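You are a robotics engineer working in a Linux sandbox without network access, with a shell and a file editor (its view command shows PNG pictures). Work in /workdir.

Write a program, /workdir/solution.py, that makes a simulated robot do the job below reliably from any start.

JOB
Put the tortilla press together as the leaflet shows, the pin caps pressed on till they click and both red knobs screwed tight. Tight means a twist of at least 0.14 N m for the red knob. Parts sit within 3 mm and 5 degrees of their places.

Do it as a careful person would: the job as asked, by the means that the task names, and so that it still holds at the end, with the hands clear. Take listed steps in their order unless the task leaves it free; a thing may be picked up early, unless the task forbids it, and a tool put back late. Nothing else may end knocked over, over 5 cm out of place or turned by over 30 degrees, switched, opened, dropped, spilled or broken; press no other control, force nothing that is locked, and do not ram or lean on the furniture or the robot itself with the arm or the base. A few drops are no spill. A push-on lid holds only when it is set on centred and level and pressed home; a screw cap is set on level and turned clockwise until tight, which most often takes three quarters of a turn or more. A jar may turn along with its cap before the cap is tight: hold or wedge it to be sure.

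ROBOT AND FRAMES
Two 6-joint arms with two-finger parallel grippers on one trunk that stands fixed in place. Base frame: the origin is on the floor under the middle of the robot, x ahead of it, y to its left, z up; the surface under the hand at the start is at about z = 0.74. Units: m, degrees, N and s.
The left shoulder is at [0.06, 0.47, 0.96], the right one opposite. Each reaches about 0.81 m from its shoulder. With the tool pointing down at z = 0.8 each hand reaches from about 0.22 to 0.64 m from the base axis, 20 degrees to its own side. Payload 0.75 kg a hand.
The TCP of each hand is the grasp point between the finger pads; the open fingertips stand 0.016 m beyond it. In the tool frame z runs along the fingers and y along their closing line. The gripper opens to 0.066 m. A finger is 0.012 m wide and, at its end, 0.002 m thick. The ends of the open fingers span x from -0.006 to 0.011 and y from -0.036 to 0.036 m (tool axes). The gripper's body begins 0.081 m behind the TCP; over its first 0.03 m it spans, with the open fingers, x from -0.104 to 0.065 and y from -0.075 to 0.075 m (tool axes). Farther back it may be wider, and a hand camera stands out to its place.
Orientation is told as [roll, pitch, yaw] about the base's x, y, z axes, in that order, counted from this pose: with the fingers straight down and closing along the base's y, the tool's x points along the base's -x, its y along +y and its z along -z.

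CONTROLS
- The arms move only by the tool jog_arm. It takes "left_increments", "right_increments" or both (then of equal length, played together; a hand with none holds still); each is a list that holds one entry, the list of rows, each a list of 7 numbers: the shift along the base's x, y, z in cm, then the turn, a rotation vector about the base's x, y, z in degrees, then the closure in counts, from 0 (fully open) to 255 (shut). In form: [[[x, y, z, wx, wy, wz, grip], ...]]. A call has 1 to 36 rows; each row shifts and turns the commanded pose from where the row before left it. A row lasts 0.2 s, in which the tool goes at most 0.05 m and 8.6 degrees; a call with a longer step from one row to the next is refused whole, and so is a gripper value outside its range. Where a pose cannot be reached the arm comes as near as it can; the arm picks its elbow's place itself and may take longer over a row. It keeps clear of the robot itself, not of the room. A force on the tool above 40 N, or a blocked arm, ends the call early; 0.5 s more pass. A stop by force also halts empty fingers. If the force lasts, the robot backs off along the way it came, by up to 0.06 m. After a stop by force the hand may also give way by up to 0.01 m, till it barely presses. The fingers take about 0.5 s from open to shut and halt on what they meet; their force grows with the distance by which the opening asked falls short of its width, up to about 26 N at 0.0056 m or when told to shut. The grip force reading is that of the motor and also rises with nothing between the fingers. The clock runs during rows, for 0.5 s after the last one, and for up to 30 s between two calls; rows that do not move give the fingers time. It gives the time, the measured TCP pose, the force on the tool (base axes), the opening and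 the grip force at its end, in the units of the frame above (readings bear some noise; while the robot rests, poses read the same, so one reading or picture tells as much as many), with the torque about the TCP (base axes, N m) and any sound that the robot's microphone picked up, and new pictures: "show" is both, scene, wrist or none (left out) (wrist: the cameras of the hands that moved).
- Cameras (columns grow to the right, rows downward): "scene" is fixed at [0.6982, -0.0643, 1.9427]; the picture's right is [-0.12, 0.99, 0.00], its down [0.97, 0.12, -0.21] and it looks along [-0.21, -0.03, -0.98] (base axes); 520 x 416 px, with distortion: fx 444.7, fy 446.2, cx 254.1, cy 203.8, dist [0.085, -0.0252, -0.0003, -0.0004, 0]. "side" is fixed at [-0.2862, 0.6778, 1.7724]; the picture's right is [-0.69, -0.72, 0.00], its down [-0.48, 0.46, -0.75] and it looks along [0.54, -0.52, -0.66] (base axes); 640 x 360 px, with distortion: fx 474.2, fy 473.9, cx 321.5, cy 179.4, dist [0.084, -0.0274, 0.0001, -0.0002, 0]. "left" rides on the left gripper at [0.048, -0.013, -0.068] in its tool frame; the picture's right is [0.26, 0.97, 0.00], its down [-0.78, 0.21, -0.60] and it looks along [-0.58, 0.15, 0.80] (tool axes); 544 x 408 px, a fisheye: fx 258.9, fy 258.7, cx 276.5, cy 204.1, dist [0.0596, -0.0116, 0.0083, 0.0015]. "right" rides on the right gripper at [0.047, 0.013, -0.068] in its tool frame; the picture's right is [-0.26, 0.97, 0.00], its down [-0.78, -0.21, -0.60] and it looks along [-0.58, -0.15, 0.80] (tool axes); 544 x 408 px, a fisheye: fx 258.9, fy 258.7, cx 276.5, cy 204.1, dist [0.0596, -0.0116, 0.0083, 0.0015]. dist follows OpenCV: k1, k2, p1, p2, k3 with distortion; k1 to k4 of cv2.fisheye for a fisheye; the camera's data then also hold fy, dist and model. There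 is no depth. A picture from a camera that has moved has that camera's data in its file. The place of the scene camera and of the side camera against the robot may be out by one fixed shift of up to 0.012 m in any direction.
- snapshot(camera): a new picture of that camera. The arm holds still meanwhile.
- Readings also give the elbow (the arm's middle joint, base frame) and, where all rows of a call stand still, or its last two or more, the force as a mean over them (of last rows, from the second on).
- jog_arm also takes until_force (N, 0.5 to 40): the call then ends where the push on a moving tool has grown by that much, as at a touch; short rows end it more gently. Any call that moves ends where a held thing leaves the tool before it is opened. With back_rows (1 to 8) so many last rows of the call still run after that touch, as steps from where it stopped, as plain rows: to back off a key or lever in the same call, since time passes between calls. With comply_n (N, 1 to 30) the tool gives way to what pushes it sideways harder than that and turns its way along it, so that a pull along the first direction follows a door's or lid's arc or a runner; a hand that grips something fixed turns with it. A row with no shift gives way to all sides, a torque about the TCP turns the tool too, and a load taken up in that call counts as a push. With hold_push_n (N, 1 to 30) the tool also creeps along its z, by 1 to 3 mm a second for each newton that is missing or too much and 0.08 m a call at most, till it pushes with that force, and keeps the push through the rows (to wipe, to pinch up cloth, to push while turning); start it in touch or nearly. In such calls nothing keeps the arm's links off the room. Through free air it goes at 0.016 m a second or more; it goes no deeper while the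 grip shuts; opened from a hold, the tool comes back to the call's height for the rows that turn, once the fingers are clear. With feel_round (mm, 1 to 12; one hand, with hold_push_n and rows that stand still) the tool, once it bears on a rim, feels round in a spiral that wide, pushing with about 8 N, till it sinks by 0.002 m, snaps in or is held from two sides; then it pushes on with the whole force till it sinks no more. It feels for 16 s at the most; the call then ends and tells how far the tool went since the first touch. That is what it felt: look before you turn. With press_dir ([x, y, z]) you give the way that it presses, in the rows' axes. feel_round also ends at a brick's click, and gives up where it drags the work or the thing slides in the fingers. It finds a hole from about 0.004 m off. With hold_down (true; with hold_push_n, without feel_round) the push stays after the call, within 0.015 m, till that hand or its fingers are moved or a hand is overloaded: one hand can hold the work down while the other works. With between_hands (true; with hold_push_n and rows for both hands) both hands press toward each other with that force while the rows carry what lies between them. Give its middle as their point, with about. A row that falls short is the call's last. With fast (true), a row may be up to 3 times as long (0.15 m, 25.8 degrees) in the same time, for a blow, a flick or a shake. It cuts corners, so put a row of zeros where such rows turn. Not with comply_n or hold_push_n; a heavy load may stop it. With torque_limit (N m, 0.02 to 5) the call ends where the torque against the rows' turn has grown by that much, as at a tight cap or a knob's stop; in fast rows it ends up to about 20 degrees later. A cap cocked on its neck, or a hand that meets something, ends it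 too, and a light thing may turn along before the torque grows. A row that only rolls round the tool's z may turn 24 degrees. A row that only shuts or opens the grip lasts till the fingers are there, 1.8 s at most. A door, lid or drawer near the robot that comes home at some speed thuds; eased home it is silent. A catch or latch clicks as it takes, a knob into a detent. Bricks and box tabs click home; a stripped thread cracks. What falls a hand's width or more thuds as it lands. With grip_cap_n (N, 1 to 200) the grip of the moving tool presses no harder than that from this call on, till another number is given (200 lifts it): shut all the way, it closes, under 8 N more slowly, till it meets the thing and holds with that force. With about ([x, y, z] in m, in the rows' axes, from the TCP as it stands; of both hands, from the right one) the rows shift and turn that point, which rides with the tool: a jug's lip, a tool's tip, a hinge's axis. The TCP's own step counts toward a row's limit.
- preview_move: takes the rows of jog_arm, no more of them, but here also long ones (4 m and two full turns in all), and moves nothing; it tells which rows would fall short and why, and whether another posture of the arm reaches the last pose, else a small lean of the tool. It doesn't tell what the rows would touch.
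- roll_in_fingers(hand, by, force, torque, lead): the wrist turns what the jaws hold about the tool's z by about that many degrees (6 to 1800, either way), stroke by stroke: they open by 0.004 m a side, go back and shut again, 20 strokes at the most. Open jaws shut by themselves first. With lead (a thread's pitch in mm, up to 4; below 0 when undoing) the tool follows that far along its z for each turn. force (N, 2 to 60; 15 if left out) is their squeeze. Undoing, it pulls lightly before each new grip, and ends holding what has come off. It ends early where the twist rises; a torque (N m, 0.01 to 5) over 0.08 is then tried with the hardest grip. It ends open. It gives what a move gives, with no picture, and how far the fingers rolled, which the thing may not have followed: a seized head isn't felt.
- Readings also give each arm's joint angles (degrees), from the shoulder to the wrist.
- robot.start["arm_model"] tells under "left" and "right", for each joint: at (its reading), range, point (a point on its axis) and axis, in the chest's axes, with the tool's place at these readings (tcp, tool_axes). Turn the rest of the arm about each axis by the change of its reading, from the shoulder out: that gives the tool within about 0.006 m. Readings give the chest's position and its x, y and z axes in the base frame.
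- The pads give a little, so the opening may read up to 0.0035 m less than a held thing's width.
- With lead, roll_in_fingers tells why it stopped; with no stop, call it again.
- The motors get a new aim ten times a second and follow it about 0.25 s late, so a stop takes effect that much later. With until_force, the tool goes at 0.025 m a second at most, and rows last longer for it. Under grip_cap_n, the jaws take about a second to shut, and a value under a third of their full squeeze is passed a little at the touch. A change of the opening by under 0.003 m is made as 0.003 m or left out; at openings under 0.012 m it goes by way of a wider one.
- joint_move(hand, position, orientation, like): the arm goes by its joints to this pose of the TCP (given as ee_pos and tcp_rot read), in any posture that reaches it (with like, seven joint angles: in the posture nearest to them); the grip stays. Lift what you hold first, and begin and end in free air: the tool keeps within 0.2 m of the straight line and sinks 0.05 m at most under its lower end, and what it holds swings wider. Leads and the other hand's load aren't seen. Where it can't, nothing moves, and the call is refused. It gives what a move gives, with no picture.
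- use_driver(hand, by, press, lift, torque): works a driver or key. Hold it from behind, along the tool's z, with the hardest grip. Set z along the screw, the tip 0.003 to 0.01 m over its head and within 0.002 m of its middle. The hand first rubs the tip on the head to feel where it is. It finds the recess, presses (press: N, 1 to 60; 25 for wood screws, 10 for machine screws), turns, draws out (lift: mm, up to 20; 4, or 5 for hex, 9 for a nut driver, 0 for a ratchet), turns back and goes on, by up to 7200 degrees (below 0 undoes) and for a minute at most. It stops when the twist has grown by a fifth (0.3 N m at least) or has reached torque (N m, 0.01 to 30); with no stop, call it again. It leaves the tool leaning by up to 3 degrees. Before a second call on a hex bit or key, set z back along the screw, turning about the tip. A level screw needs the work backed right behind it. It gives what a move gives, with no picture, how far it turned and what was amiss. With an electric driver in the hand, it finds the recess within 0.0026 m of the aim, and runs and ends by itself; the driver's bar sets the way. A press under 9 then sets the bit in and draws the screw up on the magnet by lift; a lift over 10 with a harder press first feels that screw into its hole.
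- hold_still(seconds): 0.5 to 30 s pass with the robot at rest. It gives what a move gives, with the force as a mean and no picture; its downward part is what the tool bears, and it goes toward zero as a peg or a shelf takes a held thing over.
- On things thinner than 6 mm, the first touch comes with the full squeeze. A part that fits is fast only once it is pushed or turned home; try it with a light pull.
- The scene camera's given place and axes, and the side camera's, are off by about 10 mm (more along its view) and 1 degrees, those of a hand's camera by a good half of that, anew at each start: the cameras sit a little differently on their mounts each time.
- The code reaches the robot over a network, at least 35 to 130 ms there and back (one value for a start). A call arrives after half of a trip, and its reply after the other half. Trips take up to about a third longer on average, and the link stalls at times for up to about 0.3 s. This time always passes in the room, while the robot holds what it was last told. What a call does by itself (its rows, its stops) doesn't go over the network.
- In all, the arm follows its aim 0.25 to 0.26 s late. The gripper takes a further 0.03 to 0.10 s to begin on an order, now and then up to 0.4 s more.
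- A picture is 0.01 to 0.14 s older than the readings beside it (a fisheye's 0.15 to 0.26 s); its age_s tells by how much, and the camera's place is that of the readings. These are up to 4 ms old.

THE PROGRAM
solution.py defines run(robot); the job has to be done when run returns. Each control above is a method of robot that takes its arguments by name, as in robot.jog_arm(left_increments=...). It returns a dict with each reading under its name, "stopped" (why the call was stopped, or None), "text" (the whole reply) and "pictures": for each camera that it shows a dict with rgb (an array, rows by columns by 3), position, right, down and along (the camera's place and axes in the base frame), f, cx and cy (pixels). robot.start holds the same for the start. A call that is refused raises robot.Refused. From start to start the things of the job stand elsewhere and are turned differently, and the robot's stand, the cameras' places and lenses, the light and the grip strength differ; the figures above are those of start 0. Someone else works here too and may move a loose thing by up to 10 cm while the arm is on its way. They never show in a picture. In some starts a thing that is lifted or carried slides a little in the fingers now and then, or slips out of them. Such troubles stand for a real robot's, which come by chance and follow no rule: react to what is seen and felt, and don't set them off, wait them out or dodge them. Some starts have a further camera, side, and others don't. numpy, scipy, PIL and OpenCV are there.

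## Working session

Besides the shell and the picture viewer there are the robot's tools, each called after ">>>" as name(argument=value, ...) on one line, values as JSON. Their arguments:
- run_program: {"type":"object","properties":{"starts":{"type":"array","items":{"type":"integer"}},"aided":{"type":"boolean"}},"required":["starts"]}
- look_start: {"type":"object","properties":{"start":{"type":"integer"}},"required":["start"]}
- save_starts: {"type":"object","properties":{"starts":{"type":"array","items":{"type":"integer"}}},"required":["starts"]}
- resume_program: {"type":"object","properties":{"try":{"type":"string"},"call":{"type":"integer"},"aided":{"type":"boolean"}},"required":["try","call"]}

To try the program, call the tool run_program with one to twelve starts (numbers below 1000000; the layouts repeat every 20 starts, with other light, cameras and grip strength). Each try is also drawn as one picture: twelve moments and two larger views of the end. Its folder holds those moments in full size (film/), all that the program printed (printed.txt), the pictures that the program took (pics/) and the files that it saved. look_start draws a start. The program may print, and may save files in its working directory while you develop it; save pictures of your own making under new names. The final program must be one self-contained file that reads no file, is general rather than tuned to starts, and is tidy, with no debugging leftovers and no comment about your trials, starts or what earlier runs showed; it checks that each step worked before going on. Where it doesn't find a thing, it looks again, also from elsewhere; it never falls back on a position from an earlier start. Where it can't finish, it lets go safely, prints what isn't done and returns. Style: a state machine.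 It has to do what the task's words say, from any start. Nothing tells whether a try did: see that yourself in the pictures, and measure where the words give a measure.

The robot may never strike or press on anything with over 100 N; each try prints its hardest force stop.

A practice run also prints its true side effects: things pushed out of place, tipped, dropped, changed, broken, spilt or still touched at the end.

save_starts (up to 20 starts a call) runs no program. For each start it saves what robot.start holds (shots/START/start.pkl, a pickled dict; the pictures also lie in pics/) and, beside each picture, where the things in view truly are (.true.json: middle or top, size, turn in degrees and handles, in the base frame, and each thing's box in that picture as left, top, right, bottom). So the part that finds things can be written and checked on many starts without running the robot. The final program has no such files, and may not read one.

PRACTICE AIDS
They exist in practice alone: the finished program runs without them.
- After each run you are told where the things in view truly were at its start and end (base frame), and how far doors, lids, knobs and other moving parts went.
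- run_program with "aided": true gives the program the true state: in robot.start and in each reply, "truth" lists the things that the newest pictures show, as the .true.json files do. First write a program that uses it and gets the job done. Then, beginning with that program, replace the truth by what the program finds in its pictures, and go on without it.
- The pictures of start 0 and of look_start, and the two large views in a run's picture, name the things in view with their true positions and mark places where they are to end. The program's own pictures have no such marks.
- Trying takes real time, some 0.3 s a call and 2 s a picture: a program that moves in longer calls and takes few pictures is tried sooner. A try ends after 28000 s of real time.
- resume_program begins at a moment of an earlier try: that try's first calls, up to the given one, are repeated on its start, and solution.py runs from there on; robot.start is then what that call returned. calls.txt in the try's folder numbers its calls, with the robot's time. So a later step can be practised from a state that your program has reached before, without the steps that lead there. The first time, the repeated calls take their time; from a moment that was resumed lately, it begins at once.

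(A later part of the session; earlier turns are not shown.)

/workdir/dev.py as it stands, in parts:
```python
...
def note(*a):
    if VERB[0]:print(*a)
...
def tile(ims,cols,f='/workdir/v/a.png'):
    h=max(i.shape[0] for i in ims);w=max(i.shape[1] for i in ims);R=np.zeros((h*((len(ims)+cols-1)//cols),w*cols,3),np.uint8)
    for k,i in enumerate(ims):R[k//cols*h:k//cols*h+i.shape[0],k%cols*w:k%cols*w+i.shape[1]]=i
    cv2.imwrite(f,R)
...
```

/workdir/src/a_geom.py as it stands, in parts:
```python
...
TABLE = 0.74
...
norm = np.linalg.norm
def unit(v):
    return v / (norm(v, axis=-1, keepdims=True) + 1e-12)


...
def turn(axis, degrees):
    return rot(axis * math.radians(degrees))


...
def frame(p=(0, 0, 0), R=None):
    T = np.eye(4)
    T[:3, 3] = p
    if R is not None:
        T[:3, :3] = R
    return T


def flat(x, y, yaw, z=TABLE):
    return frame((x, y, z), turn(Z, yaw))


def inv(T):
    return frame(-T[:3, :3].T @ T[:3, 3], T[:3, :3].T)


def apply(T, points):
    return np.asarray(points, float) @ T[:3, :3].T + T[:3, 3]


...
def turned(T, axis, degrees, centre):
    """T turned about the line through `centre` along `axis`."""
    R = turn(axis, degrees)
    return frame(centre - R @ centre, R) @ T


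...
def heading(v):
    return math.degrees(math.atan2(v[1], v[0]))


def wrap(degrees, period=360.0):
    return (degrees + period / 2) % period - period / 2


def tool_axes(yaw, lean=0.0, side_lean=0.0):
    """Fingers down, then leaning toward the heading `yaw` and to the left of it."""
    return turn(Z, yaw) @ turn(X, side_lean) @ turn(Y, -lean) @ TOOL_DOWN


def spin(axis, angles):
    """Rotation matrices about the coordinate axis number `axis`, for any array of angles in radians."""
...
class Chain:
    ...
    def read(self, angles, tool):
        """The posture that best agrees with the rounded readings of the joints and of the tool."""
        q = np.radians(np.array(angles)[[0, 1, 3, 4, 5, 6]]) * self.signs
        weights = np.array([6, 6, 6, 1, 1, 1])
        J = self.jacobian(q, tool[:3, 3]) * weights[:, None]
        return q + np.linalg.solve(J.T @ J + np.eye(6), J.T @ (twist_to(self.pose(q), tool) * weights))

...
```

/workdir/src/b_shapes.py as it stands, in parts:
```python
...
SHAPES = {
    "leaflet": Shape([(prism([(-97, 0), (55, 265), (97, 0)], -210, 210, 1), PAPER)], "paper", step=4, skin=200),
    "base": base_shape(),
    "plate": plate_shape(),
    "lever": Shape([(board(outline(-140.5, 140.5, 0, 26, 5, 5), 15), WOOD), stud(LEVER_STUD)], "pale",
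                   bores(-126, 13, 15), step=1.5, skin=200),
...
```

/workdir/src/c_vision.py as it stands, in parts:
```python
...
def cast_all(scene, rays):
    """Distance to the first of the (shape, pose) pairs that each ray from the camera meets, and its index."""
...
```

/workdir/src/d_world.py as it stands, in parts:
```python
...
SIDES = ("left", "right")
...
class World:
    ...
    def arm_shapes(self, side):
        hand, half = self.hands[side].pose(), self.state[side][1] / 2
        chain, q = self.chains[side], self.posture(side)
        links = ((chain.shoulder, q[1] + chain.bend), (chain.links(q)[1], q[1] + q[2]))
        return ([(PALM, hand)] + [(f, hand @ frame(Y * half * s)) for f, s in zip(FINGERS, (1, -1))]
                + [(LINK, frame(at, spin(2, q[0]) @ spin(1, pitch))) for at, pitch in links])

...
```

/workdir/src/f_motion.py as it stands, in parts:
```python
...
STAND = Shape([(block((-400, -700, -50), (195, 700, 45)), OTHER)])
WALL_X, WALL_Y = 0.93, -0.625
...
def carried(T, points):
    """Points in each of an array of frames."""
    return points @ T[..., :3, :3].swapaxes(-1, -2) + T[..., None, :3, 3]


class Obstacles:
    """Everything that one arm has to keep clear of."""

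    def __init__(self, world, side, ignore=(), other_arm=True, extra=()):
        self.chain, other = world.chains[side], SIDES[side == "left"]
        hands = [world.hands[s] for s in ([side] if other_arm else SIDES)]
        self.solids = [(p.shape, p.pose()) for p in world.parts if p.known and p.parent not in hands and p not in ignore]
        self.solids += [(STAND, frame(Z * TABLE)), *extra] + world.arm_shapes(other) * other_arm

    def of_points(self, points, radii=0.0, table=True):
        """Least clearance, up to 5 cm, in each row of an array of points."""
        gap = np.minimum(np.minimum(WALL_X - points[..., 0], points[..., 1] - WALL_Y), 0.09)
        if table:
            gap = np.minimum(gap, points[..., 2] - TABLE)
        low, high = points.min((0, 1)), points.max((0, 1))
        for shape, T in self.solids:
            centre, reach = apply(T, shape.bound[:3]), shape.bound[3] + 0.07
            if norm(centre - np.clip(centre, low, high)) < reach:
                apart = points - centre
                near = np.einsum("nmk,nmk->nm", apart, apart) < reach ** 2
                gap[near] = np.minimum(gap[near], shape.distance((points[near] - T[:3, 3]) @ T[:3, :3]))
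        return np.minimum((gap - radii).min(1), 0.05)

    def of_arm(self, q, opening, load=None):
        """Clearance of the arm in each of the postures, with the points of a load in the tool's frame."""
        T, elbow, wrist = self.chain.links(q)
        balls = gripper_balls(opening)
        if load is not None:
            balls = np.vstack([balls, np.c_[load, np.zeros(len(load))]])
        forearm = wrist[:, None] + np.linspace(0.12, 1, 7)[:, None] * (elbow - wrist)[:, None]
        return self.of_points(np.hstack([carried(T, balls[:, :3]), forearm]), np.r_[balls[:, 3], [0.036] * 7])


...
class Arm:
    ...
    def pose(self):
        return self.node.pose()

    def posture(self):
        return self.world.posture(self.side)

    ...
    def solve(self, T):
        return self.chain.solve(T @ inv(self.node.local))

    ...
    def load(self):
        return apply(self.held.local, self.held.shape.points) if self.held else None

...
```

```bash
cd /workdir
cat > src/g_plan.py <<'EOF'
# ---------------------------------------------------------------- planning

CONTACT = np.array([0.002, 0.0, 0.010])
NEVER = 1000.0
LOOSE = ("plate", "lever", "tall", "short", "pin", "knob", "cap")


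class Grasp:
    """A way to hold a part: the tool's pose in the part's frame. Only some are fit for mounting the part."""

    def __init__(self, point, closing, lean, width, cost, mounts=True):
        z = turn(closing, lean) @ -Z
        R = np.c_[np.cross(closing, z), closing, z]
        self.point, self.width, self.cost, self.mounts = np.array(point) / 1000, width / 1000, cost, mounts
        self.tool = frame(self.point - R @ CONTACT, R)


def both_ways(*values):
    return sorted({*values, *(-v for v in values)})


def upright_grasps(*heights):
    return [Grasp((0, 0, height), closing, lean, width, cost + 1.5 * k + (lean / 30) ** 2, abs(lean) < 50)
            for closing, width, cost in ((X, 30, 0), (Y, 20, 3)) for k, height in enumerate(heights)
            for lean in both_ways(0, 15, 25, 35, 45, 55)]


def bar_grasps(point):
    return [Grasp(point, Y * s, lean, 30, (lean / 22) ** 2) for s in (1, -1) for lean in both_ways(0, 10, 20, 30, 40)]


def axial_grasps(point, toward):
    """For parts that are pushed home along their x axis: the hand leans that way."""
    return [Grasp(point, Y * s, -toward * lean * s, 22, ((lean - 42) / 12) ** 2 if lean > 30 else 1, lean > 30)
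            for s in (1, -1) for lean in (-45, -20, 0, 20, 35, 42, 50)]


GRASPS = {
    "tall": upright_grasps(62, 88), "short": upright_grasps(57),
    "plate": bar_grasps((9, 0, 28)), "lever": bar_grasps((1, 0, 14)),
    "pin": axial_grasps((-2, 0, 0), 1), "cap": axial_grasps((3, 0, 0), -1),
    "knob": [Grasp((0, 0, 22), Y, lean, 34, (lean / 30) ** 2, lean == 0) for lean in both_ways(0, 18, 35, 50)],
}
ALIKE = {kind: np.array([frame(R=turn(axis, 360 * k / count)) for k in range(count)]) for kind, axis, count in (
    ("tall", Z, 2), ("short", Z, 2), ("plate", Z, 1), ("lever", Z, 1), ("pin", X, 24), ("cap", X, 8), ("knob", Z, 18))}


def backed(T, distance):
    """Tool poses drawn back, half along the fingers and half upward."""
    T = np.array(T)
    T[..., :3, 3] += unit(Z - T[..., :3, 2]) * distance
    return T


def lifted(T, height):
    T = np.array(T)
    T[..., 2, 3] += height
    return T


def strain(chain, q):
    """How awkward postures are."""
    margin = chain.margin(q)
    return np.where(margin < 0, NEVER, (np.maximum(20 - margin, 0) / 10) ** 2)


def crowding(gap, least=0.001):
    return np.where(gap < least, NEVER, np.maximum(0.012 - gap, 0) * 200)


class Station:
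    """Where a part is taken or put: `ways` holds, for each variant, the part's poses from its rest to free air.
    `costs` tells for each side, grasp and variant how well it suits."""

    def __init__(self, world, kind, ways, extra=0.0, cost=0.0, sides=SIDES):
        self.world, self.kind, self.ways, self.cost, self.checked = world, kind, ways, cost, False
        tools = ways[None] @ np.array([g.tool for g in GRASPS[kind]])[:, None, None]
        tools = np.concatenate([backed(tools[:, :, :1], 0.05), tools], 2)
        level = np.abs(tools[:, :, 1, 2, 1]) < 0.2
        self.costs, self.q = np.full((2,) + level.shape, NEVER), np.zeros((2,) + tools.shape[:3] + (6,))
        for k, side in enumerate(SIDES):
            if side in sides:
                chain = world.chains[side]
                self.q[k, level] = chain.solve(tools[level])
                smooth = np.abs(np.diff(self.q[k], axis=2)).max((2, 3)) < 1.0
                cost = strain(chain, self.q[k]).max(2) + extra + 10 * np.abs(tools[:, :, 1, 2, 1])
                self.costs[k] = np.where(level & smooth, cost, NEVER)

    @classmethod
    def resting(cls, world, kind, T, skews=(0,), **options):
        """A free-standing part. With skews, it may also be taken a little askew, and turns as the fingers shut."""
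        middle = apply(T, SHAPES[kind].bound[:3])
        poses = np.vstack([turned(T, Z, skew, middle) @ ALIKE[kind] for skew in skews])
        extra = np.repeat(np.abs(skews) * 0.3, len(ALIKE[kind]))
        return cls(world, kind, np.stack([poses, lifted(poses, 0.03)], 1), extra, **options)

    def check(self, ignore):
        """Add what the surroundings cost."""
        for k, side in enumerate(SIDES):
            obstacles = Obstacles(self.world, side, ignore, other_arm=False)
            for g, grasp in enumerate(GRASPS[self.kind]):
                live = self.costs[k, g] < NEVER
                if live.any():
                    q = self.q[k, g, live]
                    gap = obstacles.of_arm(q.reshape(-1, 6), grasp.width + 0.016).reshape(len(q), -1)
                    self.costs[k, g, live] += crowding(gap.min(1))
        self.checked = True


class Carry:
    """One trip of a part in a hand: how it is taken, and to which poses it is brought."""

    def __init__(self, side, grasp, taken, way, mounts, cost):
        self.side, self.grasp, self.taken, self.way, self.mounts, self.cost = side, grasp, taken, way, mounts, cost


class Planner:
    """Plans how parts get to their seats, by way of free places on the table where one grasp won't do."""

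    def __init__(self, world):
        self.world, self.rng, self.reserved = world, world.rng, []

    def free_places(self, part, count=140):
        world, rest = self.world, RESTS[part.kind][0]
        xy = self.rng.uniform((0.22, -0.56), (0.66, 0.56), (900, 2))
        xy[::3] = self.rng.uniform((0.22, -0.2), (0.5, 0.2), (300, 2))
        poses = np.array([flat(x, y, self.rng.uniform(0, 360)) @ rest for x, y in xy])
        points = carried(poses, part.shape.points[::max(1, len(part.shape.points) // 60)])
        gap = Obstacles(world, "left", [part], other_arm=False).of_points(points, table=False)
        room = Obstacles(world, "left", world.parts, False, self.reserved).of_points(points, table=False)
        good = np.flatnonzero((gap > 0.022) & (room > 0.008) & (points[..., 1].max(1) < 0.58))[:count]
        return [Station.resting(world, part.kind, poses[i], cost=6 + (0.05 - gap[i]) * 200 + (0.05 - room[i]) * 80
                                + self.rng.uniform(0, 0.5)) for i in good]

    def carry(self, part, seat, ignore=(), aside=False):
        """The next trip toward the seat, or None. With `aside` the part is only to be put out of the way."""
        kind, ignore = part.kind, [part, *ignore]
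        grasps, skews = GRASPS[kind], (0, 12, -12, 22, -22) if kind in ("tall", "short") else (0,)
        origin = Station.resting(self.world, kind, part.pose(), skews)
        origin.check(ignore)
        holding = np.array([g.cost for g in grasps]) + self.rng.uniform(0, 0.2, len(grasps))
        mounting = seat.costs.min(2) + np.where([g.mounts for g in grasps], holding, NEVER)
        direct = origin.costs.min(2) + mounting + NEVER * aside
        places = self.free_places(part) if direct.min() > 9 and origin.costs.min() < NEVER else []
        chain, cost = [], direct.min()
        choice = np.unravel_index(np.argmin(direct), direct.shape)
        while places:
            trip = self.by_way_of(places, origin.costs.min(2), holding, mounting, aside)
            unchecked = [p for p in trip[1] if not p.checked]
            if trip[0] >= cost:
                break
            if not unchecked:
                cost, chain, choice = trip
                break
            for place in unchecked:
                place.check(ignore)
        note("carry", kind, "cost %.1f" % cost, "direct %.1f" % direct.min(), choice, [p.ways[0, 0, :2, 3] for p in chain])  #D
        if cost >= NEVER:
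            return None
        goal = chain[0] if chain else seat
        return Carry(SIDES[choice[0]], grasps[choice[1]], inv(part.pose()) @ origin.ways[np.argmin(origin.costs[choice]), 0],
                     goal.ways[np.argmin(goal.costs[choice])], not chain, cost)

    @staticmethod
    def by_way_of(places, taking, holding, mounting, aside):
        """The cheapest way over one or two of the places: (cost, places, first side and grasp)."""
        at = np.array([p.costs.min(2).ravel() for p in places])
        fees, hold = np.array([p.cost for p in places]), np.tile(holding, 2) * 0.5
        last = fees + np.minimum((at + mounting.ravel()).min(1), 60 if aside else NEVER)
        onward = at + hold + last[:, None]
        second = fees + (at + onward.min(0)).min(1)
        first = at + hold + np.minimum(last, second)[:, None] + taking.ravel()
        p, g = np.unravel_index(np.argmin(first), first.shape)
        chain = [places[p]]
        if second[p] < last[p]:
            chain.append(places[np.argmin(onward[:, np.argmin(at[p] + onward.min(0))])])
        return first[p, g], chain, np.unravel_index(g, taking.shape)

    def loose_parts(self):
        return [p for p in self.world.parts if p.known and p.kind in LOOSE and p.parent is None]

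    def drag(self, part, grasps, goals, tries=600):
        """The best way found to slide a part to one of the (pose, cost) goals:
        (cost, side, grasp, the part's poses, loose parts in the way)."""
        world, start, u = self.world, part.pose(), np.linspace(0, 1, 13)
        others, options = [p for p in self.loose_parts() if p is not part], []
        for _ in range(tries):
            (goal, fee), grasp = goals[self.rng.integers(len(goals))], grasps[self.rng.integers(len(grasps))]
            a, b = apply(start, grasp.point), apply(goal, grasp.point)
            bulge = self.rng.normal(size=3) * (0.2, 0.2, 0) * norm(b - a)
            held = a + u[:, None] * (b - a) + (4 * u * (1 - u))[:, None] * bulge
            swing = wrap(heading(goal[:3, 0]) - heading(start[:3, 0])) * (u + self.rng.uniform(-0.8, 0.8) * u * (1 - u))
            poses = np.tile(np.eye(4), (len(u), 1, 1))
            poses[:, :3, :3] = spin(2, np.radians(swing)) @ start[:3, :3]
            poses[:, :3, 3] = held - poses[:, :3, :3] @ grasp.point
            fee += grasp.cost + 12 * twisting(poses, grasp.point, part.shape.bound[3]) + abs(swing[-1]) / 45
            for side in SIDES:
                q = world.chains[side].solve(np.vstack([backed(poses[:1] @ grasp.tool, 0.05), poses @ grasp.tool]))
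                cost = fee + strain(world.chains[side], q).max()
                if cost < NEVER and np.abs(np.diff(q, axis=0)).max() < 1:
                    options.append((cost, side, grasp, poses, q))
        best = (NEVER,)
        for cost, side, grasp, poses, q in sorted(options, key=lambda o: o[0])[:120]:
            if cost > best[0]:
                break
            rim = carried(poses, part.shape.P[part.shape.rank < 220 / len(part.shape.P)])

            def gaps(obstacles):
                return np.minimum(obstacles.of_points(rim, table=False), obstacles.of_arm(q[1:], grasp.width + 0.01, table=False))

            fixed = gaps(Obstacles(world, side, [part, *others], other_arm=False))
            if fixed.min() > min(0.012, fixed[0] - 0.001):
                near = [(p, gaps(Obstacles(world, side, other_arm=False, only=p))) for p in others]
                blockers = [p for p, gap in near if gap.min() < min(0.016, max(gap[0] - 0.001, 0.005))]
                cost += 100 * max(0.04 - fixed[3:].min(), 0) + sum(9 if p.shape.bound[3] > 0.1 else 3 for p in blockers)
                if cost < best[0]:
                    best = (cost, side, grasp, poses, blockers)
        return best

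    def viewpoint(self, arm, targets, toward=None, distance=0.17, extra=()):
        """A pose from which the hand's camera sees these points, if possible from the direction `toward`:
        (cost, pose)."""
        world, count, targets = self.world, 500, np.atleast_2d(targets)
        tools = np.array([frame(R=tool_axes(*angles)) for angles in self.rng.uniform((-180, -20, -25), (180, 60, 25), (count, 3))])
        sight = tools[:, :3, :3] @ unit(np.array([-0.3, 0.08 * arm.sign, 1]))
        far = distance * self.rng.uniform(0.85, 1.2, count) * np.where(np.arange(count) % 3, 1, 1.7)
        eyes = targets.mean(0) - sight * far[:, None]
        tools[:, :3, 3] = eyes - tools[:, :3, :3] @ world.cameras[arm.side].local[:3, 3]
        q = arm.chain.solve(tools)
        cost = 0.5 * strain(arm.chain, q) + 4 * far / distance + 0.4 * np.abs(q - arm.posture()).max(1)
        if toward is not None:
            cost += 8 * (1 + sight @ unit(toward))
        order = [k for k in np.argsort(cost)[:80] if cost[k] < 100]
        if not order:
            return NEVER, None
        obstacles = Obstacles(world, arm.side, extra=extra)
        gaps = obstacles.of_arm(q[order], arm.opening, arm.load())
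        for k, gap in zip(order, gaps):
            view = frame(-eyes[k])
            rays = targets - eyes[k]
            hits = cast_all([(s, view @ T) for s, T in obstacles.solids], unit(rays))[0]
            cost[k] += NEVER * (gap < 0.022) + 10 * np.mean(hits < norm(rays, axis=1) - 0.012)
        k = min(order, key=lambda k: cost[k])
        return cost[k], tools[k]


def twisting(poses, point, radius):
    """The hardest twist on the fingers while a flat thing slides along these poses, as a share of its worst."""
    shift = np.diff(poses[:, :2, 3], axis=0)
    swing = np.diff(np.unwrap(np.arctan2(poses[:, 1, 0], poses[:, 0, 0]))) * radius
    arm = (poses[:-1, :3, :3] @ point)[:, :2] / radius
    moment = swing - (arm[:, 0] * shift[:, 1] - arm[:, 1] * shift[:, 0])
    return np.max(np.abs(moment) / (np.hypot(norm(shift, axis=1), swing) + 1e-6))


EOF
python3 - <<'EOF'
import re
p='/workdir/src/f_motion.py';s=open(p).read()
s=s.replace('''    def __init__(self, world, side, ignore=(), other_arm=True, extra=()):
        self.chain, other = world.chains[side], SIDES[side == "left"]
        hands = [world.hands[s] for s in ([side] if other_arm else SIDES)]
        self.solids = [(p.shape, p.pose()) for p in world.parts if p.known and p.parent not in hands and p not in ignore]
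        self.solids += [(STAND, frame(Z * TABLE)), *extra] + world.arm_shapes(other) * other_arm
''','''    def __init__(self, world, side, ignore=(), other_arm=True, extra=(), only=None):
        self.chain, other, self.walled = world.chains[side], SIDES[side == "left"], only is None
        hands = [world.hands[s] for s in ([side] if other_arm else SIDES)]
        parts = [only] if only else [p for p in world.parts if p.known and p.parent not in hands and p not in ignore]
        self.solids = [(p.shape, p.pose()) for p in parts] + list(extra) + world.arm_shapes(other) * other_arm
        self.solids += [(STAND, frame(Z * TABLE))] * self.walled
''')
s=s.replace('''        gap = np.minimum(np.minimum(WALL_X - points[..., 0], points[..., 1] - WALL_Y), 0.09)
        if table:
''','''        gap = np.full(points.shape[:2], 0.09)
        if self.walled:
            gap = np.minimum(np.minimum(WALL_X - points[..., 0], points[..., 1] - WALL_Y), gap)
        if table:
''')
s=s.replace("def of_arm(self, q, opening, load=None):","def of_arm(self, q, opening, load=None, table=True):")
s=s.replace("return self.of_points(np.hstack([carried(T, balls[:, :3]), forearm]), np.r_[balls[:, 3], [0.036] * 7])","return self.of_points(np.hstack([carried(T, balls[:, :3]), forearm]), np.r_[balls[:, 3], [0.036] * 7], table)")
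open(p,'w').write(s)
EOF
```

```text
(no output)
```

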